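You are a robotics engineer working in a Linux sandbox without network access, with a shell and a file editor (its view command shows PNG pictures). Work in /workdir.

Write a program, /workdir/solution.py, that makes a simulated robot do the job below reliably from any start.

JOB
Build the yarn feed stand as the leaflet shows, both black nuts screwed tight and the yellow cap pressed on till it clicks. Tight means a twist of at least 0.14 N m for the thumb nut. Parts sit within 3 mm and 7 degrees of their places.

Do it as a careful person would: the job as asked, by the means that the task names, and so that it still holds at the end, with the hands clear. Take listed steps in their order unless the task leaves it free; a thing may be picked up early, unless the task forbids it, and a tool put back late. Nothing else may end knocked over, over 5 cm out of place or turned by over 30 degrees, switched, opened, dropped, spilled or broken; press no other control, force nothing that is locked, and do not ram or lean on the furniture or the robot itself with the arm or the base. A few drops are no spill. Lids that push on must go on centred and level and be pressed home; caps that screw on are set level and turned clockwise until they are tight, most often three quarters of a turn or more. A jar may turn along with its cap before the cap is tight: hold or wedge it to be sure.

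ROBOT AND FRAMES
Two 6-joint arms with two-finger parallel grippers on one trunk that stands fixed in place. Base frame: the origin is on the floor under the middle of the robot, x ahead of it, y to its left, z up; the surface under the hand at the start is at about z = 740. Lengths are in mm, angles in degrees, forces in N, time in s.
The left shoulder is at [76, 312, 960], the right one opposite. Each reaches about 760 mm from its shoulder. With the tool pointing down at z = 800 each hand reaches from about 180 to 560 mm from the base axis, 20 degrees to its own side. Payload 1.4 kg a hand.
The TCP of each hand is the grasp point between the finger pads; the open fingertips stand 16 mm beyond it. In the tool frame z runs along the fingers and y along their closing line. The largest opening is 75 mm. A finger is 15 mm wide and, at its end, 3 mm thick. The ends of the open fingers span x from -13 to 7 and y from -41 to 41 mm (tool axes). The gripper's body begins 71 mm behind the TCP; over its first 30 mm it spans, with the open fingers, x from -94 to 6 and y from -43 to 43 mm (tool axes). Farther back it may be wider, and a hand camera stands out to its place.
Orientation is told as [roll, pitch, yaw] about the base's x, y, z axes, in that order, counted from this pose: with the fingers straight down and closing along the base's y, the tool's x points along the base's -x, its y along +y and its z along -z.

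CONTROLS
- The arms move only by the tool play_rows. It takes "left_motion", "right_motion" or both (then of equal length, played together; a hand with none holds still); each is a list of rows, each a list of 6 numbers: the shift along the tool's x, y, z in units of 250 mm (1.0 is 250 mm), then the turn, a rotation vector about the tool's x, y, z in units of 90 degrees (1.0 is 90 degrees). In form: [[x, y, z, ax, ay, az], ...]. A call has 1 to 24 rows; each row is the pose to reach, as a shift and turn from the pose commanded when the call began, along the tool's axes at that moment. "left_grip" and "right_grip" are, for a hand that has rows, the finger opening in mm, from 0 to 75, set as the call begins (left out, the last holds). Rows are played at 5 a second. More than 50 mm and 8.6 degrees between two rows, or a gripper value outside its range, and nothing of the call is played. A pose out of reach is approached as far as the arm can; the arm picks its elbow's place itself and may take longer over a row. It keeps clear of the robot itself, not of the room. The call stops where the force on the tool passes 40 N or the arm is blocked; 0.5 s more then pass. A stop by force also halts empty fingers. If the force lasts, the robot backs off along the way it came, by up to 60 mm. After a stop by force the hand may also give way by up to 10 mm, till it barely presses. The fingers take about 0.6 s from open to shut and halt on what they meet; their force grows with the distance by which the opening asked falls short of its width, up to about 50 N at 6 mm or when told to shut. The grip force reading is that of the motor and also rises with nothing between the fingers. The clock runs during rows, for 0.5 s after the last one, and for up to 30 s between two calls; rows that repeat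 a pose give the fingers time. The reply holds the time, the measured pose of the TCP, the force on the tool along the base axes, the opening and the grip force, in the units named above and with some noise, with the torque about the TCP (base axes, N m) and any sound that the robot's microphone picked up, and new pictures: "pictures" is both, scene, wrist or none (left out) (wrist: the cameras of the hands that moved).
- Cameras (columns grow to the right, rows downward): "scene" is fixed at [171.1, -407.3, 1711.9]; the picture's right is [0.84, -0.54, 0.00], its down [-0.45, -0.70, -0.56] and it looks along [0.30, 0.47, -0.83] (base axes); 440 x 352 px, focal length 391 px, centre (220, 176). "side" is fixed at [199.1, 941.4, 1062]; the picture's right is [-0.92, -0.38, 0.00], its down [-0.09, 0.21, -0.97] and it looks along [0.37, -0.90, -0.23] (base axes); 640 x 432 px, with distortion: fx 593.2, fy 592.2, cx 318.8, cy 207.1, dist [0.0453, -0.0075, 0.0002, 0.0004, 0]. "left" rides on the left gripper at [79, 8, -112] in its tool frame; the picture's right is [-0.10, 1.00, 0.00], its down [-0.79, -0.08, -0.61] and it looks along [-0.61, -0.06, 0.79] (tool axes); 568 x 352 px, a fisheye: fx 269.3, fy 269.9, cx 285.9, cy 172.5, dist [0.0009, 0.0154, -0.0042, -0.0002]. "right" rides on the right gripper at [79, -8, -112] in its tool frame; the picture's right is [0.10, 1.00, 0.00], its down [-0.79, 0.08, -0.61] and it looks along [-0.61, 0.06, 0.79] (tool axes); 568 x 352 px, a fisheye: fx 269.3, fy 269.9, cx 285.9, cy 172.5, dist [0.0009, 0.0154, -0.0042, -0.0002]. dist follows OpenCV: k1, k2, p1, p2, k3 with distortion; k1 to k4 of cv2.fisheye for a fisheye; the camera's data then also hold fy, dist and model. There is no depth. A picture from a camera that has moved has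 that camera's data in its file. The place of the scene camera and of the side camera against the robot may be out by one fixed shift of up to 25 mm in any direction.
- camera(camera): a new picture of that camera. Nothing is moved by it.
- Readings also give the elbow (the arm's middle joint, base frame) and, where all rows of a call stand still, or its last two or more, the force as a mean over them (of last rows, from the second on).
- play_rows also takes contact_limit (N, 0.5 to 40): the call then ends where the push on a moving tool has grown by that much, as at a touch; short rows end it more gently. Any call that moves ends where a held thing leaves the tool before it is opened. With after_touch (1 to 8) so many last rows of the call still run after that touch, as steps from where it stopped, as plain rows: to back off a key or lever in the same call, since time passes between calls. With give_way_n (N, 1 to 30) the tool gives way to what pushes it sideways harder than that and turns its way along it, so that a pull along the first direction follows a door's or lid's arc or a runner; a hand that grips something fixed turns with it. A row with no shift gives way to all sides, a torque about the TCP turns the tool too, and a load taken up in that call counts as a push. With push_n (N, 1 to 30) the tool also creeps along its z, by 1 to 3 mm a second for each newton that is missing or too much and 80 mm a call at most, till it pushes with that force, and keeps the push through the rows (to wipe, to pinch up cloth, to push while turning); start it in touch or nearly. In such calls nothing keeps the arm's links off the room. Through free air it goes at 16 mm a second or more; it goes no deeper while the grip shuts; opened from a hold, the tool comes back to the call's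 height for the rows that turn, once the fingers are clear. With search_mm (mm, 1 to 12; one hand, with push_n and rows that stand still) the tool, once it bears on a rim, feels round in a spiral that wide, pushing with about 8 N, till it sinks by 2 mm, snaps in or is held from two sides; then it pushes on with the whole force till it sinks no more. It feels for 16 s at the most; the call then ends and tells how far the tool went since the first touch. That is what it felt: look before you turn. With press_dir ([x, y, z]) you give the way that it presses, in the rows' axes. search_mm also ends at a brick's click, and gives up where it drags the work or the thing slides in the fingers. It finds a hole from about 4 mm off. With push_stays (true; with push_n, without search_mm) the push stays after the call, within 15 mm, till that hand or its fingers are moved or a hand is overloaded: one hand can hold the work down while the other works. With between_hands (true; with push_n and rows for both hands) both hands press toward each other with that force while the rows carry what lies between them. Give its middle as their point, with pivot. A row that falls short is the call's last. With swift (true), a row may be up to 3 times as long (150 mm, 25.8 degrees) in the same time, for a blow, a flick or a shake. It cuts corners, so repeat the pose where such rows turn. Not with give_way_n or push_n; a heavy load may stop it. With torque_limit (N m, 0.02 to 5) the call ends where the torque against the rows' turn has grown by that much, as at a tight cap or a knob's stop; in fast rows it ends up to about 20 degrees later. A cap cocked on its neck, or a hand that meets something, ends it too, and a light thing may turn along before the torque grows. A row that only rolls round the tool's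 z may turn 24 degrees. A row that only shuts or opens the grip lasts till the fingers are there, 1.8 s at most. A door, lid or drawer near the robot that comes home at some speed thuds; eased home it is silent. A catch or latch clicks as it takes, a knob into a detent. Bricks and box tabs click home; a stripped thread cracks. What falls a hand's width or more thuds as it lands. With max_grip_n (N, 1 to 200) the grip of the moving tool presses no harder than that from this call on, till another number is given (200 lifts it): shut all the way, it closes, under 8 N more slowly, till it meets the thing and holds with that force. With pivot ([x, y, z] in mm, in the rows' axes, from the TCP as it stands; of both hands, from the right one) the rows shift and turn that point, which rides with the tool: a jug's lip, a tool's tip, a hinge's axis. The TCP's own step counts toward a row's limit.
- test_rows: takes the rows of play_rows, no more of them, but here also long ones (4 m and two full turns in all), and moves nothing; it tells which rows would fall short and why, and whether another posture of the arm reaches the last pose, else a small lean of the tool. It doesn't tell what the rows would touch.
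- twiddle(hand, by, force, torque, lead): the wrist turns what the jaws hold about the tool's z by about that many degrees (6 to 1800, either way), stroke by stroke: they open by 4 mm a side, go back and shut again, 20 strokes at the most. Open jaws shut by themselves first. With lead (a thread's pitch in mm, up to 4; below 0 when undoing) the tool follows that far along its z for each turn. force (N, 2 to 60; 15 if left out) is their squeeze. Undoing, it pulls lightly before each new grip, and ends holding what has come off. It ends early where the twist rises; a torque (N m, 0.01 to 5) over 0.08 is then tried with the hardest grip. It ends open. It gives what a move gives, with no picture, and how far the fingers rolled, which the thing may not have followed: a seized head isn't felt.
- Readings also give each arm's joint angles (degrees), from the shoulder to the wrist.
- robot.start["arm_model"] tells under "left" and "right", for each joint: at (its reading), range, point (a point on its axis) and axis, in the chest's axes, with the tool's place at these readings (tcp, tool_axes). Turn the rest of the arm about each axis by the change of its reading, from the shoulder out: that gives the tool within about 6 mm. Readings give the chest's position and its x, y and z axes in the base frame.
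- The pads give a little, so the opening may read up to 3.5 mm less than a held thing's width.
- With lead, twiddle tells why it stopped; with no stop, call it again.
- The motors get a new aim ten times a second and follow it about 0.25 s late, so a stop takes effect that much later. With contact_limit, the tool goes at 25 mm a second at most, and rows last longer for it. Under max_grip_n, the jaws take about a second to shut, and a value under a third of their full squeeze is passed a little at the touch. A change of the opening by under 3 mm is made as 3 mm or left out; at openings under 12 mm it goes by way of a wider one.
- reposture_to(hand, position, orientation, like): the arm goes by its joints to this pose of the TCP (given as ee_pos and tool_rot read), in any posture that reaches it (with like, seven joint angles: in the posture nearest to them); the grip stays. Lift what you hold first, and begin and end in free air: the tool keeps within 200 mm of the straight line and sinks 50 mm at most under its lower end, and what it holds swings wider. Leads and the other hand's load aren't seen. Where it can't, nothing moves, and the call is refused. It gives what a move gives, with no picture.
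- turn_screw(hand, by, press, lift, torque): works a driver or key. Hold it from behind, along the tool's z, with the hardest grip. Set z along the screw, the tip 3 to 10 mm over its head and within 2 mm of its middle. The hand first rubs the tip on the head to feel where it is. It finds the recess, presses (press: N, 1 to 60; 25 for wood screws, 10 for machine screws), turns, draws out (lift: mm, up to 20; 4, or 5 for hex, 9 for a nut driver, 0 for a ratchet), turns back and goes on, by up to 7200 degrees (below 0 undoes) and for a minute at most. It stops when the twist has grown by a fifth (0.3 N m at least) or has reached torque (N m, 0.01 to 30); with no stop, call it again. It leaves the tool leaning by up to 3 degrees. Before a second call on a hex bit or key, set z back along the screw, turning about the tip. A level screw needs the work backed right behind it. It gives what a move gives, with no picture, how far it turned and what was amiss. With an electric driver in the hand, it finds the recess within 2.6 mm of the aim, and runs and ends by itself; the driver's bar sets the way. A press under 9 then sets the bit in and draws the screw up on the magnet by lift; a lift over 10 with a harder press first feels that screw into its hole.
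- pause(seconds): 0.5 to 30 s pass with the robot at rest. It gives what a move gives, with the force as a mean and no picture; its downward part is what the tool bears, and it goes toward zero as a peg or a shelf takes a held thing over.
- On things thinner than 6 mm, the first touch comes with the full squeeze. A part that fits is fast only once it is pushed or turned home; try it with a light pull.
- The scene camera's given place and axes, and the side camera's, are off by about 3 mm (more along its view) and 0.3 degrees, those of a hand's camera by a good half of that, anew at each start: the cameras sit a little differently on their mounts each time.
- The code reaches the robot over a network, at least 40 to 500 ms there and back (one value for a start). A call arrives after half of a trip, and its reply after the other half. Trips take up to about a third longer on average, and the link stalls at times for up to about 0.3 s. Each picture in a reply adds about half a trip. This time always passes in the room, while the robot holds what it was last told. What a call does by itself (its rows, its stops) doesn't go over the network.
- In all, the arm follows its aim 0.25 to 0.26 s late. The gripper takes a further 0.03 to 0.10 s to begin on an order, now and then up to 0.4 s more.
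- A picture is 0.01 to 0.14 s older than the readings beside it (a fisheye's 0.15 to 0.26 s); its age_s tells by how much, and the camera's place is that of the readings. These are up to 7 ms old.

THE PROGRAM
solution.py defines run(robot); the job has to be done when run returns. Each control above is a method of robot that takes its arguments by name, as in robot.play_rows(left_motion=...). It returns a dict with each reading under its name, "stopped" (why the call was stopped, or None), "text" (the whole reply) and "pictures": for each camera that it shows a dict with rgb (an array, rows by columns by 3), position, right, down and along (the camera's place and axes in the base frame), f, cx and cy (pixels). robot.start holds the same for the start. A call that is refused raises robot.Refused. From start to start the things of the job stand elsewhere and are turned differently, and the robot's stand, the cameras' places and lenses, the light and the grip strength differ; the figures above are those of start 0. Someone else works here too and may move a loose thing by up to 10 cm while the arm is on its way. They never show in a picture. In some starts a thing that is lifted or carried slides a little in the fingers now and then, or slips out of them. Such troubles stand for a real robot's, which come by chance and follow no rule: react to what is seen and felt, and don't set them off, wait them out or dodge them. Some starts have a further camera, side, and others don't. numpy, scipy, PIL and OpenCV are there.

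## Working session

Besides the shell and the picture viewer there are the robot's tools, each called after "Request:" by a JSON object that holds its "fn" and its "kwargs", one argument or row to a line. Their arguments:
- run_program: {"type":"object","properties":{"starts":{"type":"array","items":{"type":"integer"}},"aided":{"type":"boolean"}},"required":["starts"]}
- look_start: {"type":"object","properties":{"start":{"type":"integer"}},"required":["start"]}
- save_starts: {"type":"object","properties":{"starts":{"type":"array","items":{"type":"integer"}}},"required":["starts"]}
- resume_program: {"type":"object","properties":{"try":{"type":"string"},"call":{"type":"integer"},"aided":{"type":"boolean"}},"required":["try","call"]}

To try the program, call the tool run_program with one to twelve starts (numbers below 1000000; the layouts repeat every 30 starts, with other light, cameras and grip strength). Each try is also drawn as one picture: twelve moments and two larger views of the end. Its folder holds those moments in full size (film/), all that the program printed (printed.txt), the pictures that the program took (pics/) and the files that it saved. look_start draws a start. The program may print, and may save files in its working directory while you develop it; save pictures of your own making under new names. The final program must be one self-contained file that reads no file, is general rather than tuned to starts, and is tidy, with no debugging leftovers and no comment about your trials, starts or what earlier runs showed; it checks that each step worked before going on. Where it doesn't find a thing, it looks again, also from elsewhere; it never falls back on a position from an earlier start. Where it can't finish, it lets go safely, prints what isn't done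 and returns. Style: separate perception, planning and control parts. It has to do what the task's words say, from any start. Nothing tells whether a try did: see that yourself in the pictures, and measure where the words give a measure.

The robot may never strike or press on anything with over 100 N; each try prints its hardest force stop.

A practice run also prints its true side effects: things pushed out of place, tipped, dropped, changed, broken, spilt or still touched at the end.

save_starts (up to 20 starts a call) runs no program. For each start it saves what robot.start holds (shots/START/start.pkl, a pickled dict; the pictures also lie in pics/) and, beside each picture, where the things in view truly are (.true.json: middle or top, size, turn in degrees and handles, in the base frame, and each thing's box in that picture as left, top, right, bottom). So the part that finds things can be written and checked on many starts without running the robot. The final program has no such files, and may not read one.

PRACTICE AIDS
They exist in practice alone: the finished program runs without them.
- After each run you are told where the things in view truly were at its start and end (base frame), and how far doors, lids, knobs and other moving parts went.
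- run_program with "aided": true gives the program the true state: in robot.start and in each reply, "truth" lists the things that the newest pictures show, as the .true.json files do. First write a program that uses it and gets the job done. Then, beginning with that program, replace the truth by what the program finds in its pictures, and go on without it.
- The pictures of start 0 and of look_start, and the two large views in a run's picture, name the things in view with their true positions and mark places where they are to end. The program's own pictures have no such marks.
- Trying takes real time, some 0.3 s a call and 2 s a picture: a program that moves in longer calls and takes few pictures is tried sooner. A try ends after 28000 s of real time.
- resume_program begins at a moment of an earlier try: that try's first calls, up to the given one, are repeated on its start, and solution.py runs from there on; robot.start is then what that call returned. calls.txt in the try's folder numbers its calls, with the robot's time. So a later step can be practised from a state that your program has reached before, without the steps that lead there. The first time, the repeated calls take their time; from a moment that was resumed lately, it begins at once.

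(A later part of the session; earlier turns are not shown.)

```bash
cd /workdir && cat src/d_planning.py
```

```text
# ======================================================================================
# Planning
# ======================================================================================

class Trouble(Exception):
    """A step has not gone as planned."""


class BadGrip(Trouble):
    """A part has to be put down and taken anew."""


def tilted(tilt):
    """The tool's turn with its fingers pointing down and, by the tilt, outward along x."""
    return rotation(np.multiply.outer(tilt, [0, -1, 0])) @ TOOL_DOWN


def pad_grip(tilt, height, pad=(1, 0, 9)):
    """The tool's pose in a thing's frame with the given point of the pads on its axis at that height."""
    return pose(tilted(tilt), height * UP - tilted(tilt) @ pad)


def low_grip(tilt, lift=0.0):
    """The tool's pose in a flat thing's frame with the fingertips level with its underside."""
    grip = pad_grip(tilt, 0)
    return shift(z=lift - apply(grip, FINGERTIP)[2]) @ grip


def flat_grip(along, heading, upper):
    """The tool's pose in the bar's frame, lying level with one finger over the bar and one under it."""
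    turn = rotation(heading * UP) @ rotation([upper * np.pi / 2, 0, 0]) @ tilted(np.pi / 2)
    return pose(turn, [along, 0, SHAPES["guide bar"].height / 2] - turn @ [-1, 0, 4])


class Handling:
    """How a kind of part is held: its grips, its width, the squeeze, and whether the tips go down to the ground."""

    def __init__(self, grips, width, squeeze, grounded=False, opening=None):
        self.grips, self.width, self.squeeze, self.grounded = np.array(grips), width, squeeze, grounded
        self.opening = opening or min(75.0, width + (16 if width < 36 else 30))


def handling_of(thing):
    if thing.kind == "mast":
        return Handling([pad_grip(tilt * DEG, 128, (-6, 0, -4)) for tilt in range(30, 91, 5)], 18, 60, opening=60)
    if thing.kind.endswith("cone"):
        return Handling([pad_grip(tilt * DEG, 66, (-3, 0, 0)) for tilt in range(20, 81, 5)], 42, 22)
    if thing.kind == "guide bar":
        grips = [upright([along, 0, 0], askew * DEG) @ low_grip(tilt * DEG) for along, askew, tilt
                 in product((-40, -18, 18, 40), (0, -12, 12, -24, 24, -36, 36), range(-20, 46, 8))]
        return Handling(grips, 23.8, 60, True, 54)
    lift = 3.0 if thing.kind == "cap" else 0.0
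    return Handling([low_grip(tilt * DEG, lift) for tilt in range(0, 51, 5)], 2 * thing.shape.radius, 25, not lift)


def handlings_of(thing):
    """The usual way to hold a thing, and then those for when it is hard to get at."""
    return [handling_of(thing)] + ([CONE_BY_CORE] if thing.kind.endswith("cone") else [])


CONE_BY_CORE = Handling([low_grip(tilt * DEG, 82.5) for tilt in range(30, 81, 2)], 22, 30, opening=44)
BAR_BY_FACES = Handling([flat_grip(along, side * (90 + heading) * DEG, upper) for along, side, heading, upper
                         in product((-58, -36, 36, 58), (-1, 1), range(-40, 41, 20), (-1, 1))], 12.9, 60, opening=40)


def askew(grip, shape):
    """By how much the fingers turn a thing with flat sides as they shut on it."""
    return wrap(np.arctan2(-grip[..., 0, 1], grip[..., 1, 1]), shape.period) if shape.period else 0.0


def gripper(tool, opening):
    """Centres and radii of the balls that fill a gripper at this pose."""
    return apply(tool, GRIPPER_BALLS[:, :3] + np.outer(GRIPPER_BALLS[:, 4], [0, opening / 2, 0])), GRIPPER_BALLS[:, 3]


def gap(balls, others):
    """The gap between each of some sets of balls and one other set."""
    (centres, radii), (theirs, their_radii) = balls, others
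    return ((cdist(centres.reshape(-1, 3), theirs) - their_radii).min(1).reshape(centres.shape[:-1]) - radii).min(-1)


class Place:
    """Where a part goes: on an upright axis of its carrier, entering at one height and resting at another."""

    def __init__(self, name, side, carrier, at, mouth, rest, tip=None):
        self.name, self.side, self.carrier, self.at = name, side, carrier, at
        self.mouth, self.rest, self.tip = mouth, rest, tip or mouth

    def frame(self, height):
        return self.carrier.pose @ shift(*self.at, height)

    def offset(self, thing):
        """The thing's foot, seen from where it is to rest."""
        return (invert(self.frame(self.rest)) @ thing.pose)[:3, 3]

    def height(self, thing):
        return self.rest + self.offset(thing)[2]


class Spot(Place):
    """A bare place on the table, given by the pose in which a thing can rest there."""

    def __init__(self, resting):
        super().__init__("table", None, None, None, 0.0, 0.0)
        self.resting = resting

    def frame(self, height):
        return shift(z=height) @ self.resting


def bare_spots(world, thing, posture):
    """Spots for a thing on the part of the table that the job takes up; roomy and near ones come first."""
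    yaws = np.arange(0, thing.shape.period or 1, 30 * DEG)
    frames = np.array([upright([x, y, TABLE_Z], yaw) @ posture
                       for x, y, yaw in product(range(350, 651, 50), range(-400, 401, 50), yaws)])
    room, way = world.room_round(thing, frames), np.linalg.norm((frames - thing.pose)[:, :2, 3], axis=1)
    return [Spot(frames[i]) for i in np.argsort(way / 5 - np.minimum(room, 110)) if room[i] > 35]


class Planner:
    """Finds joint angles and routes for one arm."""

    EASY = np.radians([[-80, -20, 35, -78, 20, -100], [80, 90, 150, 78, 160, 100]])  # joint ranges for detours

    def __init__(self, world, side):
        self.world, self.hand, self.chain = world, world.hands[side], world.hands[side].chain
        self.other = next(hand for hand in world.hands.values() if hand is not self.hand)
        self.outward = 1 if side == "left" else -1

    def bearing(self, place):
        """The direction from the arm's foot to a place."""
        offset = np.asarray(place)[..., :2] - self.chain.points[0, :2]
        return np.arctan2(offset[..., 1], offset[..., 0])

    def solve(self, tools, near=None, slack=0.0, reserve=1.0):
        """Joint readings at which the tool truly is at these poses, and which of them are well in reach."""
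        if near is None:
            near = np.zeros(tools.shape[:-2] + (6,)) + np.radians([0, 50, 65, 35, 90, 0])
            near[..., 0] = self.bearing(tools[..., :3, 3]) * self.chain.axes[0, 2]
        joints, miss = self.chain.solve(tools, near, lambda q: self.hand.tool_at(q, slack))
        room = np.minimum(joints - self.chain.limits[0], self.chain.limits[1] - joints).min(-1)
        return joints, (miss < 0.5) & (room > reserve * 6 * DEG) & (joints[..., 2] > reserve * 22 * DEG)

    def balls(self, hand, joints, opening):
        """Centres and radii of the balls that fill an arm and what it holds."""
        local, radii = gripper(np.eye(4), opening)
        if thing := self.world.held(hand):
            corners = np.vstack([solid.corners for solid in thing.shape.solids] + [thing.shape.inside[:40]])
            local = np.vstack([local, apply(invert(hand.pose) @ thing.pose, corners)])
            radii = np.pad(radii, (0, len(corners)))
        points = hand.chain.skeleton(hand.links(joints, 0.0))[0]
        forearm = points[..., 2:3, :] + np.linspace(0, 1, 6)[:, None] * (points[..., 3:4, :] - points[..., 2:3, :])
        return np.concatenate([apply(hand.tool_at(joints), local), forearm], -2), np.r_[radii, [42] * 6]

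    def clearance(self, joints, opening=None, working=False):
        """For each posture, the gap to the nearest thing, the table and (less a margin) the other arm.

        At work the other arm will make way, and the fingertips and the held thing may touch what they work on.
        A stretched arm follows its aim badly, so its gripper's body keeps farther from loose things.
        """
        centres, radii = self.balls(self.hand, joints, self.hand.opening if opening is None else opening)
        tips, load = working & (radii < 3.6), working & (radii == 0)
        berth = (radii > 15) * np.interp(joints[:, 2:3], [35 * DEG, 55 * DEG], [22, 0])
        gaps = np.minimum(centres[..., 2] - TABLE_Z + 100 * tips, TRUNK.distance(centres))
        for thing in self.world.standing():
            frame, ground = thing.pose, thing.kind in FIXTURES or (bool(thing.place) and thing.shape.height < 20)
            near = np.linalg.norm(centres - apply(frame, thing.shape.centre), axis=-1) < thing.shape.size + radii + 60
            near &= ~(tips if ground else load)
            if near.any():
                points = apply(invert(frame), centres[near])
                distances = np.min([solid.distance(points) for solid in thing.shape.solids], axis=0)
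                gaps[near] = np.minimum(gaps[near], distances - thing.loose() * berth[near])
        gaps = (gaps - radii).min(-1)
        if not working:
            theirs, their_radii = self.balls(self.other, self.other.joints, self.other.opening)
            gaps = np.minimum(gaps, gap((centres, 1.5 * radii), (theirs, 1.5 * their_radii)) - 8)
        return gaps

    def cost(self, tools, opening):
        """For each tool pose a cost that is low where the arm has room and is at ease."""
        joints, reached = self.solve(tools)
        cost = np.full(reached.shape, np.inf)
        if reached.any():
            q = joints[reached]
            gaps = self.clearance(q, opening, working=True)
            cost[reached] = (np.where(gaps < 0.5, np.inf, 3 * np.maximum(0, 1 - gaps / 10) ** 2)
                             + (q[:, 5] / (80 * DEG)) ** 2 + ((q[:, 4] - 90 * DEG) / (40 * DEG)) ** 2
                             + np.maximum(0, (55 * DEG - q[:, 2]) / (20 * DEG)) ** 2
                             + np.maximum(0, (np.abs(q[:, 3]) - 72 * DEG) / (8 * DEG)) ** 2)
        return cost

    def turned(self, shape, frame):
        """The frame at each yaw at which the shape looks the same; round shapes get yaws that suit the arm."""
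        if shape.period:
            return frame @ upright([0, 0, 0], np.arange(0, 2 * np.pi - 0.1, shape.period))
        return frame @ upright([0, 0, 0], self.bearing(frame[:3, 3]) - yaw_of(frame) + np.arange(-50, 51, 10) * DEG)

    def holding_cost(self, frames, grips, rise, opening):
        """For each grip and frame, the cost of holding a thing there and so much higher."""
        tools = np.array([[shift(z=height) @ frames @ grip for height in (0, rise)] for grip in grips])
        return self.cost(tools, opening).max(1)

    def placing_cost(self, frames, grips, place, opening):
        return self.holding_cost(frames, grips, place.tip - place.rest + 5, opening)

    def grasp(self, thing, handling, place=None):
        """The best grip for taking the thing and for putting it in its place, and that grip's cost."""
        here, grips = self.turned(thing.shape, thing.pose), handling.grips
        taking = self.holding_cost(here, grips, 30, handling.opening)
        cost = (taking.min(1) + (np.arccos(-grips[:, 2, 2]) / (70 * DEG)) ** 2
                + (askew(grips, thing.shape) / (20 * DEG)) ** 2 + (apply(grips, FINGERTIP)[:, 0] / 70) ** 2)
        if place:
            there = self.turned(thing.shape, place.frame(place.rest))
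            cost += self.placing_cost(there, grips, place, handling.opening).min(1)
        best = cost.argmin()
        return invert(thing.pose) @ here[taking[best].argmin()] @ grips[best], cost[best]

    def facing(self, thing, handling, place):
        """The held thing's best yaw at its place, as a turn from the carrier's axes."""
        grip, rest = invert(thing.pose) @ self.hand.pose, place.frame(place.rest)
        there = self.turned(thing.shape, rest)
        if not thing.shape.period:
            there = there @ upright([0, 0, 0], np.pi / 2 - np.arctan2(grip[1, 1], grip[0, 1]))
        costs = self.placing_cost(there, [grip], place, handling.opening)[0]
        if not np.isfinite(costs.min()):
            raise BadGrip(f"the {thing.kind} cannot be brought to its place with this grip")
        return invert(rest) @ there[costs.argmin()]

    def stroke(self, axis, grips, opening):
        """The grip that can turn a thing farthest about the z of a frame, and the yaws at the stroke's ends."""
        strokes = []
        for grip in grips:
            middle = self.bearing(axis[:3, 3]) - yaw_of(axis) + np.pi / 2 - np.arctan2(grip[1, 1], grip[0, 1])
            yaws = middle + np.arange(-100, 101, 10) * DEG
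            frames = axis @ upright([0, 0, 0], yaws)
            clear = self.holding_cost(frames, [grip], 8, opening)[0] < 3.0
            for reserve, worth in ((2.0, 1.0), (1.0, 0.3)):
                easy = clear & self.solve(frames @ grip, reserve=reserve)[1]
                strokes += [(worth * (after - first), grip, yaws[after - 1], yaws[first])
                            for first, after in np.flatnonzero(np.diff(np.r_[False, easy, False])).reshape(-1, 2)
                            if after - first > 3]
        if not strokes:
            raise BadGrip("there is no room to turn the nut")
        return max(strokes, key=lambda stroke: stroke[0])[1:]

    def meeting(self, giver, thing, handling, place):
        """Where the other arm should hold the thing for this one to take it over, and this one's grip."""
        held, grips = invert(thing.pose) @ giver.hand.pose, handling.grips
        there = self.turned(thing.shape, place.frame(place.rest))
        room = np.array([gap(gripper(grip, 64), gripper(held, 44)) for grip in grips])
        placing = (self.placing_cost(there, grips, place, handling.opening).min(1) + (grips[:, 0, 3] / 70) ** 2
                   + np.where(room < 12, np.inf, np.maximum(0, 1 - room / 25)))
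        spots = product((300, 360, 420), (-60, 20, 100, 180), TABLE_Z + np.array([110, 160, 210]), range(0, 360, 20))
        frames = np.array([upright(spot[:3], spot[3] * DEG) for spot in spots])
        giving = giver.cost(frames @ held, giver.hand.opening)
        giving[np.isfinite(giving)] += 5 * np.maximum(0, 1 - self.world.room_round(thing, frames[np.isfinite(giving)]) / 60)
        frames, giving = frames[giving < 5], giving[giving < 5]
        grips, placing = grips[np.argsort(placing)[:12]], np.sort(placing)[:12]
        tools = np.array([[frames @ grip @ shift(z=-back) for back in (0, 55)] for grip in grips])
        cost = self.cost(tools, 75).max(1) + giving + 2 * placing[:, None]
        for i, k in zip(*np.unravel_index(np.argsort(cost, axis=None)[:300], cost.shape)):
            if np.isfinite(cost[i, k]):
                mine = self.balls(self.hand, self.solve(tools[i, :, k])[0], 64)
                centres, radii = self.balls(giver.hand, giver.solve(frames[k] @ held)[0], 44)
                if gap(mine, (centres[radii > 0], radii[radii > 0])).min() > 12:
                    return frames[k], grips[i]
        raise BadGrip(f"the hands cannot pass on the {thing.kind} with this grip")

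    def detour(self, ends):
        """Random corners: backing off from the start, swinging round, and coming forward to the goal."""
        rises, backs = (np.outer(RANDOM.uniform(0, 120, 2), UP) for _ in range(2))
        clear, reached = self.solve(upright(rises) @ self.hand.tool_at(ends) @ upright(-backs), ends, reserve=0.4)
        first, last = np.where(reached[:, None], clear, ends)
        between = RANDOM.dirichlet([2, 2, 1]) @ [first, last, self.home()] + RANDOM.normal(0, 10 * DEG, 6)
        return np.array([first, np.clip(between, *self.EASY), last])

    def spare_room(self, corners):
        """By how much a path has more room than it needs; it needs less where its ends are near things."""
        path = np.vstack([corners[0], self.steps(corners, 12, 4 * DEG)])
        gaps = self.clearance(path)
        way = np.r_[0, np.linalg.norm(np.diff(self.chain.forward(path)[:, :3, 3], axis=0), axis=1)].cumsum()
        return (gaps - np.minimum(28, np.minimum(gaps[0] + 0.2 * way, gaps[-1] + 0.2 * (way[-1] - way)) - 1)).min()

    def route(self, goal):
        """Corners of a clear path through joint space: straight, or lifted, or else found by trial."""
        ends, lifts = np.array([self.hand.joints, goal]), np.radians(np.outer([0, 4, 8, 13, 20, 28], [0, -1, 0, 0, 0, 0]))
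        plain = [ends + lift for lift in lifts] + [np.insert(ends + lift, 1, self.home(), 0) for lift in lifts[1:]]
        most, best = -np.inf, None
        for attempt in range(300):
            if attempt < len(plain):
                corners = plain[attempt]
            elif attempt < 40 or attempt % 2:
                corners = self.detour(ends)
            else:
                corners, k = best.copy(), RANDOM.integers(len(best))
                corners[k] = np.clip(corners[k] + RANDOM.normal(0, 5 * DEG, 6), *self.EASY)
            spare = self.spare_room([ends[0], *corners, goal])
            if spare > most:
                most, best = spare, corners
            if most >= -max(0, attempt - 10) / 15:
                return [*best, goal]
        raise Trouble(f"there is no clear route for the {self.hand.side} arm")

    def steps(self, corners, length, angle, least=0):
        """Joint angles along the corners, so dense that the tool moves and turns no more than given."""
        corners = np.array(corners)
        tools = self.chain.forward(np.linspace(corners[:-1], corners[1:], 7))
        moves = untwist(invert(tools[:-1]) @ tools[1:])
        counts = 6 * np.maximum(np.linalg.norm(moves[..., :3], axis=-1) / length,
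                                np.linalg.norm(moves[..., 3:], axis=-1) / angle).max(0)
        path = [np.linspace(start, end, max(least, int(np.ceil(count))) + 1)[1:]
                for (start, end), count in zip(pairwise(corners), counts)]
        return np.vstack(path) if sum(map(len, path)) else corners[-1:]

    def home(self):
        """A folded posture, high and to the arm's own side."""
        return np.radians([0, 5, 100, 70, 90, 0])

    def viewpoint(self, target, across=None, distance=200.0, height=50.0):
        """A posture whose camera has a free, near view of the target, if asked across another line of sight."""
        joints = np.radians(RANDOM.uniform([-35, -5, 40, -30, 55, -35], [35, 75, 135, 80, 125, 35], (12000, 6)))
        joints[:, 0] += self.bearing(target) * self.chain.axes[0, 2]
        tools = self.hand.tool_at(joints)
        cameras = tools @ self.hand.mounting
        sight, local = target - cameras[:, :3, 3], apply(invert(cameras), target)
        length = np.linalg.norm(sight, axis=1)
        sideways, downward = np.arctan2(local[:, 0], local[:, 2]), np.arctan2(local[:, 1], local[:, 2])
        dip = np.arcsin(-sight[:, 2] / length)
        cost = np.abs(length - distance) / 100 + ((dip - (30 if across is not None else 50) * DEG) / (20 * DEG)) ** 2
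        if across is not None:
            cost += 2 * (sight[:, :2] @ across[:2] / np.linalg.norm(sight[:, :2], axis=1) / np.linalg.norm(across[:2])) ** 2
        clear = (np.abs(sideways) < 40 * DEG) & (downward > -26 * DEG) & (downward < np.abs(sideways) * 0.7 - 17 * DEG)
        clear &= (tools[:, 2, 3] > TABLE_Z + height) & (tools[:, 0, 3] < LEAFLET_X)
        joints, eyes, cost = joints[clear], cameras[clear, :3, 3], cost[clear]
        screens = self.world.solids([thing for thing in self.world.things if thing.held_by()]) + self.other.solids()
        for point in (target, target - 20 * UP):
            rays = (eyes - point) / np.linalg.norm(eyes - point, axis=1, keepdims=True)
            depths = np.array([solid.hit(apply(invert(frame), point), rays @ frame[:3, :3]) for frame, solid in screens])
            cost += 1.5 * (np.abs(depths - 130) < 105).any(0)
        best = np.argsort(cost)[:250]
        return joints[best[np.argmin(cost[best] + 5 * np.maximum(0, 1 - self.clearance(joints[best]) / 45))]]
```

```bash
cd /workdir && cat src/e_control.py
```

```text
# ======================================================================================
# Control
# ======================================================================================

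class Arm:
    """Moves one arm by joint angles. Each joint trails its aim by its friction, which is allowed for."""

    ROW_UNITS = np.repeat([250.0, np.pi / 2], 3)
    LAG = np.radians([0.35, 1.3, 0.75, 0.8, 0.65, 0.55])
    STIFFNESS = np.array([80.0, 80.0, 80.0, 10.0, 10.0, 10.0])  # N m per radian
    SHOULDER = np.eye(6)[1]

    def __init__(self, rig, side):
        self.rig, self.side = rig, side
        self.hand, self.plan = rig.world.hands[side], Planner(rig.world, side)
        self.chain = self.hand.chain
        self.command, self.aim = read_tool(rig.robot.start, side), self.chain.rest
        self.read(rig.robot.start)
        # Every fine move ends with the joints running in these senses, their aims so far ahead.
        self.senses = np.array([self.plan.outward, 1, -1, -1, self.plan.outward, 1])
        self.lead = self.senses * self.LAG

    def read(self, reply):
        self.joint_angles = reply[self.side + "_joint angles"]
        self.measured = read_tool(reply, self.side)
        joints = self.chain.solve(self.measured, np.radians(self.joint_angles)[Chain.JOINTS])[0]
        self.hand.moved(joints, self.aim, reply[self.side + "_gripper_width"])
        self.force = np.array(reply.get(self.side + "_mean force", reply[self.side + "_ft_force"]))
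        self.torque = np.array(reply[self.side + "_wrist_torque"])

    def play(self, aims, opening=None, **options):
        """Plays one row for each of the joint aims, or more where one would be too long."""
        if opening is not None:
            options[self.side + "_grip"] = float(np.clip(opening, 0, 75))
        scale = 3 if options.get("swift") else 1
        aims = self.plan.steps([self.aim, *aims], 46 * scale, 8 * DEG * scale, least=1)
        for first in range(0, len(aims), 24):
            part = aims[first:first + 24]
            tools = self.chain.forward(part)
            options[self.side + "_motion"] = (untwist(invert(self.command) @ tools) / self.ROW_UNITS).tolist()
            reply = self.rig.play_rows(**options)
            self.command, self.aim = tools[-1], part[-1]
            self.rig.read(reply)
            short = "out of reach" in reply["text"]
            if short or reply["stopped"]:
                for arm in self.rig.arms.values():
                    arm.regain()
                return reply["stopped"] or "a pose was out of reach"
        return None

    def regain(self):
        """After a call that has ended early the commanded pose is unknown, so it is set to the measured one."""
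        self.command, self.aim = self.measured, self.hand.joints
        turn = Rotation.from_matrix(self.measured[:3, :3] @ TOOL_DOWN).as_euler("xyz", degrees=True)
        with suppress(self.rig.robot.Refused):
            self.rig.read(self.rig.robot.reposture_to(hand=self.side, position=self.measured[:3, 3].tolist(),
                                                      orientation=turn.tolist(), like=list(self.joint_angles)))

    def check(self, stopped):
        if stopped:
            raise Trouble(f"the {self.side} arm did not finish a move: {stopped}")

    def follow(self, corners, pace=35.0, rest=2, **options):
        """Runs the aim through the corners at so many mm a row."""
        path = list(self.plan.steps([self.aim, *corners], pace, min(pace / 5, 7) * DEG))
        self.check(self.play(path + path[-1:] * rest, **options))

    def leading(self, start, end):
        """The aim that takes the joints from the start to the end against their friction."""
        return end + self.LAG * np.clip((end - start) / (0.4 * DEG), -1, 1)

    def travel(self, goal, **options):
        """Follows a clear route, slowly where it is near things, since fast joints stray from it."""
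        legs = [(a, b) for a, b in pairwise([self.hand.joints] + self.plan.route(goal)) if np.abs(b - a).max() > 1e-6]
        aims = self.plan.steps([self.aim] * 2 + [self.leading(a, b) for a, b in legs], 8.5, 1.7 * DEG)
        rows = np.cumsum(1 / np.clip(self.plan.clearance(aims) // 11, 1, 4))
        self.follow(aims[np.diff(np.ceil(rows), append=np.inf) > 0], **options)

    def grip(self, opening, **options):
        self.play([self.aim] * 2, opening, **options)

    def run_in(self, goal, point=(0, 0, 0)):
        """A turn of every joint, each in its usual sense, that brings a point of the tool straight down."""
        slope = self.chain.jacobian(goal, point)[:3] * self.senses * DEG * np.array([[2.0], [2.0], [0.25]])
        usual = [0.7, 3.2, 1.0, 1.0, 1.3, 1.2]
        fit = lsq_linear(np.vstack([slope, np.eye(6)]), np.r_[0, 0, -6, usual], (0.6, 5))
        return fit.x * self.senses * DEG

    def settle(self, goal, point=(0, 0, 0), learn=True, **options):
        """Backs off upward and runs in to the goal, always alike, so that the joints trail alike."""
        back, end = goal - self.run_in(goal, point) - self.senses * self.LAG, goal + self.lead
        path = list(self.plan.steps([self.aim, back], 22, 4 * DEG)) + [back] * 2
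        path += list(np.linspace(back, end, 7)[1:]) + [end] * 2 + [goal + self.lead / 3] * 2
        self.check(self.play(path, **options))
        if learn and np.abs(goal - self.hand.joints).max() < 1.5 * DEG:
            change = self.lead + 0.3 * (goal - self.hand.joints) - self.senses * self.LAG
            self.lead = self.senses * self.LAG + np.clip(change, -0.6 * DEG, 0.6 * DEG)

    def ease(self, **options):
        """Takes the strain off the arm where it stands."""
        self.follow([self.hand.joints], pace=15, **options)

    def reach(self, tool):
        """The readings at which a fine move leaves the tool truly at this pose."""
        joints, reached = self.plan.solve(tool, slack=-np.clip(self.lead, -0.45 * DEG, 0.45 * DEG), reserve=0.4)
        if not reached:
            raise Trouble(f"a pose is out of the {self.side} arm's reach")
        return joints

    def trace(self, tools, rest=2, **options):
        """Plays one row for each of these poses of the tool."""
        joints = [self.hand.joints]
        for tool in tools:
            joints.append(self.plan.solve(tool, joints[-1], self.hand.slack)[0])
        aims = [self.leading(joints[max(0, i - 2)], joints[i]) for i in range(1, len(joints))]
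        first = joints[0] + 0.7 * (aims[min(1, len(aims) - 1)] - joints[min(2, len(aims))])
        path = list(self.plan.steps([self.aim, first], 25, 7 * DEG)) + aims
        return self.play(path + path[-1:] * rest, **options)

    def glide(self, tool, pace=10.0, **options):
        """Takes the tool along a straight line to a nearby pose."""
        way = untwist(invert(self.hand.pose) @ tool)
        count = int(max(np.linalg.norm(way[:3]) / pace, np.linalg.norm(way[3:]) / (4 * DEG))) + 1
        self.check(self.trace(self.hand.pose @ twist(np.outer(np.arange(1, count + 1) / count, way)), **options))

    def orbit(self, axis, grip, start, end, step=12 * DEG, **options):
        """Turns a grip about the z of a frame, from one yaw to another, slowing toward both ends."""
        times = np.linspace(0, 1, int(abs(end - start) / step) + 3)[1:]
        yaws = start + (end - start) * (times - 0.7 * np.sin(2 * np.pi * times) / (2 * np.pi))
        return self.trace(axis @ upright([0, 0, 0], yaws) @ grip, swift=True, **options)

    def steer(self, tool, **options):
        """Glides to a pose and then makes up for what the joints have trailed."""
        self.glide(tool, **options)
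        for _ in range(2):
            if np.linalg.norm((tool - self.hand.pose)[:3, 3]) > 3:
                joints, goal = self.hand.joints, self.plan.solve(tool, self.hand.joints, self.hand.slack)[0]
                aims = np.array([self.aim + goal - joints, self.leading(joints, goal)])
                self.follow([np.where(goal > joints, aims.max(0), aims.min(0))], pace=10)

    def rise(self, height):
        self.steer(shift(z=height) @ self.hand.pose, pace=7.0)

    def back_off(self, length):
        self.glide(self.hand.pose @ shift(z=-length))

    def swing(self, point):
        """How a point of the base frame that rides with the tool moves as the shoulder alone turns downward."""
        return self.chain.jacobian(self.hand.joints, apply(invert(self.hand.pose), point))[:3, 1]

    def dip(self, angle):
        """Turns the shoulder alone; the other joints' friction keeps them where they are."""
        self.follow([self.hand.joints + (angle + self.LAG) * self.SHOULDER], pace=3.0)

    def bearing_down(self, point, force):
        """The aim with which a point of the base frame, riding with the tool, presses with this force."""
        slope = self.chain.jacobian(self.hand.joints, apply(invert(self.hand.pose), point))[:3] / 1000
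        return self.hand.joints + self.LAG * self.SHOULDER + np.asarray(force) @ slope / self.STIFFNESS

    def rub(self, point, towards, press, widest):
        """Bears down lightly at a point while a growing force to the side goes round, to feel for a way in."""
        turns = np.arange(21) * 2 * np.pi / 7 + RANDOM.uniform(0, 2 * np.pi)
        sizes = np.linspace(0.4, 1, len(turns)) * widest
        forces = np.c_[sizes * np.cos(turns), sizes * np.sin(turns), np.full(len(turns), -press)]
        joints = self.hand.joints
        centring = self.plan.solve(shift(*(towards - point)[:2]) @ self.hand.pose, joints, self.hand.slack)[0] - joints
        aims = list(self.bearing_down(point, np.vstack([forces, [[0, 0, -press]], [[0, 0, -0.5]] * 2])) + centring)
        self.check(self.play(aims, swift=True))


class Rig:
    """The robot with both arms and the picture of the world that its readings and cameras feed."""

    def __init__(self, robot):
        self.robot, self.world = robot, World(robot.start)
        self.arms = {side: Arm(self, side) for side in self.world.hands}
        self.clicks = 0

    def other(self, arm):
        return next(other for other in self.arms.values() if other is not arm)

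    def play_rows(self, **arguments):
        try:
            return self.robot.play_rows(**arguments)
        except self.robot.Refused as refusal:
            raise Trouble(f"a move was refused: {refusal}") from refusal

    def read(self, reply):
        for arm in self.arms.values():
            arm.read(reply)
        self.clicks += any(sound in reply.get("heard", "") for sound in ("click", "snap"))

    def views(self, *arms):
        """Pictures from these hands, taken once they are at rest."""
        reply = self.play_rows(pictures="wrist", **{arm.side + "_motion": [[0.0] * 6] * 2 for arm in arms})
        self.read(reply)
        return [View(reply["pictures"][arm.side], arm.hand) for arm in arms]

    def look(self, *arms):
        """Updates the world. Gives True for things seen, False for those that should have been."""
        return self.world.survey(self.views(*arms))
```

```bash
cd /workdir && sed -n 1,330p src/f_job.py
```

```text
# ======================================================================================
# Job
# ======================================================================================

def note(*words):
    pass


class Job:
    """The leaflet's steps. Each is tried several times, and looked at before the next begins."""

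    RESISTING, TIGHT = 0.15, 0.28  # N m as read; the wrist's own friction makes up to 0.1 of it

    def __init__(self, robot):
        self.rig = Rig(robot)
        self.world, self.arms = self.rig.world, self.rig.arms
        self.base, self.mast = self.world.one("base"), self.world.one("mast")
        self.steps = self.leaflet()

    def leaflet(self):
        """The steps in their order: the kind of part, the side it is taken from, its place, how it is fitted."""
        def pair(kind, name, spots, mouth, rest, fit):
            return [(kind, side, Place(f"{side} {name}", side, self.base, spots[side], mouth, rest), fit) for side in spots]

        steps, height = [], COLLAR_TOP + 0.4
        for kind in ("tension disc", "wax ring", "brass weight"):
            steps += pair(kind, "post", POSTS, POST_TOP, height, self.drop_on)
            height += SHAPES[kind].height + 0.3
        steps += pair("thumb nut", "post", POSTS, POST_TOP, SHAFT_TOP, self.screw_on)
        steps += pair("cone seat", "spindle", SPINDLES, SPINDLE_TOP, PLATE_TOP + 0.8, self.drop_on)
        for kind, side, source in (("red cone", "left", "right"), ("blue cone", "right", "left")):
            place = Place(f"{side} spindle", side, self.base, SPINDLES[side], SPINDLE_TOP, PLATE_TOP + 12.5)
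            steps.append((kind, source, place, self.drop_on))
        return steps + [
            ("mast", "right", Place("socket", "right", self.base, SOCKET, SOCKET_TOP, PLATE_TOP + 1), self.drop_on),
            ("guide bar", "left", Place("mast", "right", self.mast, (0, 0), TENON_TOP, MAST_SHOULDER, PIN_TOP), self.lay_on),
            ("cap", "right", Place("mast", "right", self.mast, (0, 0), PIN_TOP, TENON_TOP), self.press_on)]

    def build(self):
        self.survey()
        while self.steps:
            self.carry_out(*self.steps[0])
            self.steps.pop(0)

    def carry_out(self, kind, side, place, fit):
        last = None
        for _ in range(8):
            try:
                if last:
                    self.recover(place, put_down=isinstance(last, BadGrip))
                return fit(self.choose(kind, side, place), place)
            except Trouble as trouble:
                print(f"{kind}: {trouble}")
                last = trouble
        raise Trouble(f"the {kind} could not be fitted")

    def recover(self, place, put_down):
        """Frees the hands after a trouble and takes note of what they have lost."""
        for arm in self.arms.values():
            arm.ease()
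            thing = self.world.held(arm.hand)
            if thing and thing.slipped_out():
                arm.grip(handling_of(thing).opening)
                if np.linalg.norm(place.offset(thing)[:2]) < 8 and place.height(thing) < place.tip + 10:
                    self.lodge(thing, place, place.rest)
                else:
                    thing.lose()
            elif thing:
                for _ in range(4):
                    if self.world.room_round(thing, thing.pose) < 12:
                        arm.rise(22)
            lost = [thing.last_seen for thing in self.world.things if not thing.known and thing.last_seen is not None]
            near_lost = any(np.linalg.norm(point - arm.hand.pose[:3, 3]) < 180 for point in lost)
            if not self.world.held(arm.hand) and (near_lost or arm.plan.clearance(arm.hand.joints[None])[0] < 15):
                arm.grip(max(arm.hand.opening + 16, 42))
                arm.back_off(45)
        for arm in self.arms.values():
            if put_down and self.world.held(arm.hand):
                self.put_down(arm, self.world.held(arm.hand))

    def leave(self):
        """Stands down what the hands still hold, and takes them clear."""
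        if any(thing.held_by() for thing in self.world.things):
            with suppress(Trouble):
                self.recover(self.steps[0][2], put_down=True)
        for arm in self.arms.values():
            with suppress(Trouble):
                self.retire(arm)

    def retire(self, *arms):
        for arm in arms:
            if np.abs(arm.hand.joints - arm.plan.home()).max() > 5 * DEG:
                arm.travel(arm.plan.home())

    # ---------------------------------------------------------------- finding

    def survey(self):
        for yaw, tilt, x, y in ((0, 0, 290, 220), (-20, 8, 410, 120)):
            for arm in self.arms.values():
                side = arm.plan.outward
                tool = upright([x, y * side, TABLE_Z + 220], yaw * side * DEG) @ pose(tilted(tilt * DEG), [0, 0, 0])
                arm.travel(arm.reach(tool), opening=0)
                self.rig.look(arm)
        self.retire(*self.arms.values())
        self.search(self.world.things)

    def search(self, things):
        """Looks over the table until these things are known, beginning where a missing one was last seen."""
        spots = [np.array([x, y, TABLE_Z]) for x in (330, 500, 670) for y in range(-400, 401, 160)]
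        missing = [thing for thing in things if not thing.known]
        last = [np.r_[thing.last_seen[:2], TABLE_Z] for thing in missing if thing.last_seen is not None]
        spots.sort(key=lambda spot: np.linalg.norm(spot - (last + [[500, 0, TABLE_Z]])[0]))
        for spot in last + spots:
            self.verify()
            if all(thing.known for thing in things):
                return
            note("search", [thing.kind for thing in things if not thing.known], spot)
            self.look_over(spot, distance=300)
        self.verify()

    def verify(self):
        """Looks from elsewhere at what has been seen only once, and forgets it unless it is there."""
        for thing in self.world.things:
            for distance in (220, 280):
                if thing.known and thing.only_from is not None:
                    note("verify", thing.kind, thing.pose[:3, 3])
                    self.look_over(thing.pose[:3, 3], distance=distance, across=thing.pose[:3, 3] - thing.only_from)
            if thing.known and thing.only_from is not None:
                thing.lose()

    def look_over(self, spot, **wishes):
        arm = self.nearest_arm(spot)
        self.retire(self.rig.other(arm))
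        self.view(arm, spot, height=170, **wishes)
        self.rig.look(arm)

    def nearest_arm(self, point):
        return self.arms["left" if point[1] > 0 else "right"]

    def choose(self, kind, side, place):
        """The part of this kind that is in hand or at the place, or else the loose one farthest to this side."""
        for thing in self.world.all(kind):
            if thing.held_by() or thing.place is place:
                return thing
        self.search([self.base, *self.world.all(kind)])
        loose = [thing for thing in self.world.all(kind) if thing.loose()]
        if not (loose and self.base.known):
            raise Trouble(f"no {kind if self.base.known else 'base'} is to be seen")
        return max(loose, key=lambda thing: thing.pose[1, 3] * self.arms[side].plan.outward)

    def view(self, arm, target, **wishes):
        """Turns a hand's camera on the target; empty fingers are shut, to be out of the way."""
        arm.travel(arm.plan.viewpoint(target, **wishes), opening=0)

    def watch(self, arm, target):
        """Brings the other hand's camera to where it sees the target across this hand's line of sight."""
        self.view(self.rig.other(arm), target, across=target - arm.hand.camera[:3, 3])

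    def look_at_held(self, arm, thing, carrier=None):
        """Finds out how the thing lies in the fingers now, and against what it is to go on; it may have slid."""
        seen, carrier_seen = False, not carrier
        if carrier:
            carrier.nudged()
        for attempt, share in enumerate((0.1, 0.1, 1.0, 2.0)):
            if attempt:
                self.watch(arm, thing.pose[:3, 3])
            thing.loosen(thing.play() * share)
            sights = self.rig.look(*self.arms.values())
            seen, carrier_seen = sights.get(thing), carrier_seen or sights.get(carrier)
            note("held", thing.kind, seen, carrier_seen, untwist(invert(arm.hand.pose) @ thing.pose)[:3], arm.hand.opening, round(thing.doubt(carrier or arm.hand), 2))
            if seen and carrier_seen and (not carrier or thing.doubt(carrier) < 1.2):
                return
        if not seen:
            raise BadGrip(f"the {thing.kind} is not to be made out in the fingers")
        if not carrier_seen:
            raise Trouble(f"the {carrier.kind} is not to be made out")

    # ---------------------------------------------------------------- taking

    def taker(self, thing, place=None):
        """An arm, a handling and a grip to take the thing with and to bring it to the place, or None."""
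        arms, options = sorted(self.arms.values(), key=lambda arm: -arm.plan.outward * thing.pose[1, 3]), []
        for rank, (handling, arm) in enumerate(product(handlings_of(thing), arms)):
            if not any(cost < rank + 4 for cost, *_ in options):
                grip, cost = arm.plan.grasp(thing, handling, place)
                options.append((cost + rank, arm, handling, grip))
        cost, *best = min(options, key=lambda option: option[0])
        note("taker", [round(option[0], 1) for option in options])
        return best if np.isfinite(cost) else None

    def fetch(self, thing, place=None):
        """Takes the thing with an arm that can also bring it to its place, and gives that arm."""
        if thing.held_by():
            return self.arms[thing.held_by().side]
        for _ in range(4):
            if found := self.taker(thing, place):
                arm, handling, grip = found
                note("plan", arm.side, thing.kind, round(np.arccos(-grip[2, 2]) / DEG))
                self.retire(self.rig.other(arm))
                self.approach(arm, thing, handling, grip)
                self.take(arm, thing, handling)
                return arm
            if self.taker(thing):
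                self.move_aside(thing, lambda: self.taker(thing, place))
            else:
                self.move_aside(self.obstacle(thing), lambda: self.taker(thing))
        raise Trouble(f"the {thing.kind} is out of reach")

    def obstacle(self, wanted):
        """The loose thing without which the wanted one could be taken."""
        loose = [thing for thing in self.world.things if thing.loose() and thing is not wanted]
        for thing in sorted(loose, key=lambda thing: np.linalg.norm((thing.pose - wanted.pose)[:3, 3])):
            with thing.supposed(shift()):
                if self.taker(wanted):
                    return thing
        wanted.lose()
        raise Trouble(f"the {wanted.kind} is out of reach")

    def move_aside(self, thing, helps):
        """Stands the thing on a spot where that helps with room to spare."""
        def helps_at(frame):
            with thing.supposed(frame):
                return helps()

        for spot in bare_spots(self.world, thing, np.eye(4))[:60]:
            if (all(helps_at(shift(x, y) @ spot.resting) for x, y in product((-25, 25), repeat=2))
                    and self.taker(thing, spot)):
                note("aside", thing.kind, spot.resting[:3, 3])
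                return self.set_down(self.fetch(thing, spot), thing, spot)
        raise Trouble(f"there is no better spot for the {thing.kind}")

    def approach(self, arm, thing, handling, grip):
        """Brings the open fingers round the thing."""
        def look(needed):
            before, seen = thing.pose, self.rig.look(arm).get(thing)
            if thing.known and (seen is False or needed and not seen):
                thing.lose()
            if not thing.known or np.linalg.norm((thing.pose - before)[:3, 3]) > 25:
                raise Trouble(f"the {thing.kind} is not where it was")

        goal = arm.reach(thing.pose @ grip)
        run_ins = np.interp(-(thing.pose @ grip)[2, 2], [0.25, 0.65], [1.3, 2.5])  # a level camera has to be low
        arm.travel(goal - run_ins * arm.run_in(goal), opening=handling.opening)
        look(needed=True)
        for _ in range(4):
            down = arm.swing(apply(thing.pose @ grip, FINGERTIP))
            above = shift(*(down / down[2] * (5 if handling.grounded else 0)))
            arm.settle(arm.reach(above @ thing.pose @ grip))
            look(needed=False)
            miss = (invert(above @ thing.pose @ grip) @ arm.hand.pose)[:3, 3]
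            note("take", thing.kind, miss)
            if np.linalg.norm(miss) < (3 if handling.grounded else 2):
                break
        if handling.grounded:
            arm.dip(0.5 * DEG + 8 / -down[2])

    def take(self, arm, thing, handling):
        """Shuts the fingers on the thing and lifts it."""
        hand = arm.hand
        arm.grip(0, max_grip_n=handling.squeeze)
        hand.strained()
        turn = askew(invert(thing.pose) @ hand.pose, thing.shape)
        if abs(turn) > 6 * DEG:
            pivot = shift(*apply(hand.pose, FINGERTIP))
            thing.put(None, pivot @ upright([0, 0, 0], turn) @ invert(pivot) @ thing.pose, spread((4, 4, 0.5), DEG))
        thing.loosen(spread((2, 2, 0.1), (0.3 * DEG, 0.3 * DEG, 4 * DEG * bool(thing.shape.period))))
        seen = self.rig.look(arm).get(thing)
        note("  shut", seen, hand.opening, (invert(hand.pose) @ thing.pose)[:3, 3])
        if not (thing.known and abs(hand.opening - handling.width + 1) < 4):
            raise Trouble(f"the fingers did not get the {thing.kind}")
        thing.centred_in(hand)
        if handling.grounded:
            hand.touches(FINGERTIP, thing.pose[2, 3])
        thing.pass_to(hand)
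        for height in (14, 24) if thing is self.mast else (20,):
            arm.rise(height)
        hand.strained()

    def put_down(self, arm, thing):
        """Stands the held thing on the table, if there is a spot for it with this grip."""
        grip = invert(thing.pose) @ arm.hand.pose
        for spot in bare_spots(self.world, thing, np.eye(4)):
            frames = arm.plan.turned(thing.shape, spot.resting)
            if arm.plan.placing_cost(frames, [grip], spot, handling_of(thing).opening).min() < 3:
                return self.set_down(arm, thing, spot)

    def set_down(self, arm, thing, spot):
        frame = spot.resting @ arm.plan.facing(thing, handling_of(thing), spot)
        self.retire(self.rig.other(arm))
        self.hover(arm, thing, shift(z=12) @ frame)
        with suppress(BadGrip):
            self.look_at_held(arm, thing)
        self.bring(arm, thing, shift(z=6) @ frame)
        self.bring(arm, thing, shift(z=-3) @ frame, learn=False)
        note("set down", (invert(frame) @ thing.pose)[:3, 3], round(lean_of(thing.pose) / DEG, 1))
        thing.put(None, frame, spread((3, 3, 0.2), (0, 0, 3 * DEG * bool(thing.shape.period))))
        self.let_go(arm, handling_of(thing).opening)
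        arm.back_off(35)
        if not self.rig.look(*self.arms.values()).get(thing):
            thing.lose()
            raise Trouble(f"the {thing.kind} does not stand where it was put")

    # ---------------------------------------------------------------- fitting

    def holding(self, arm, thing, frame):
        return arm.reach(frame @ invert(thing.pose) @ arm.hand.pose)

    def hover(self, arm, thing, frame):
        goal = self.holding(arm, thing, frame)
        arm.travel(goal - arm.run_in(goal))

    def bring(self, arm, thing, frame, **options):
        """A fine move that brings the held thing straight down to this pose."""
        arm.settle(self.holding(arm, thing, frame), (invert(arm.hand.pose) @ thing.pose)[:3, 3], **options)

    def present(self, arm, thing, place, facing):
        """Holds the thing just over its place, with both cameras on it."""
        self.retire(self.rig.other(arm))
        self.hover(arm, thing, place.frame(place.tip + 8) @ facing)
        self.watch(arm, place.frame(place.tip)[:3, 3])
        self.look_at_held(arm, thing)
        self.bring(arm, thing, place.frame(place.tip + 6) @ facing)
        self.look_at_held(arm, thing, place.carrier)

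    def engage(self, arm, thing, place, facing, depth=6.0, enough=3.0):
        """Brings the thing's foot past the tip of its place, feeling round where it lands on the rim."""
        def entered(what):
            past = place.tip - place.height(thing)
```

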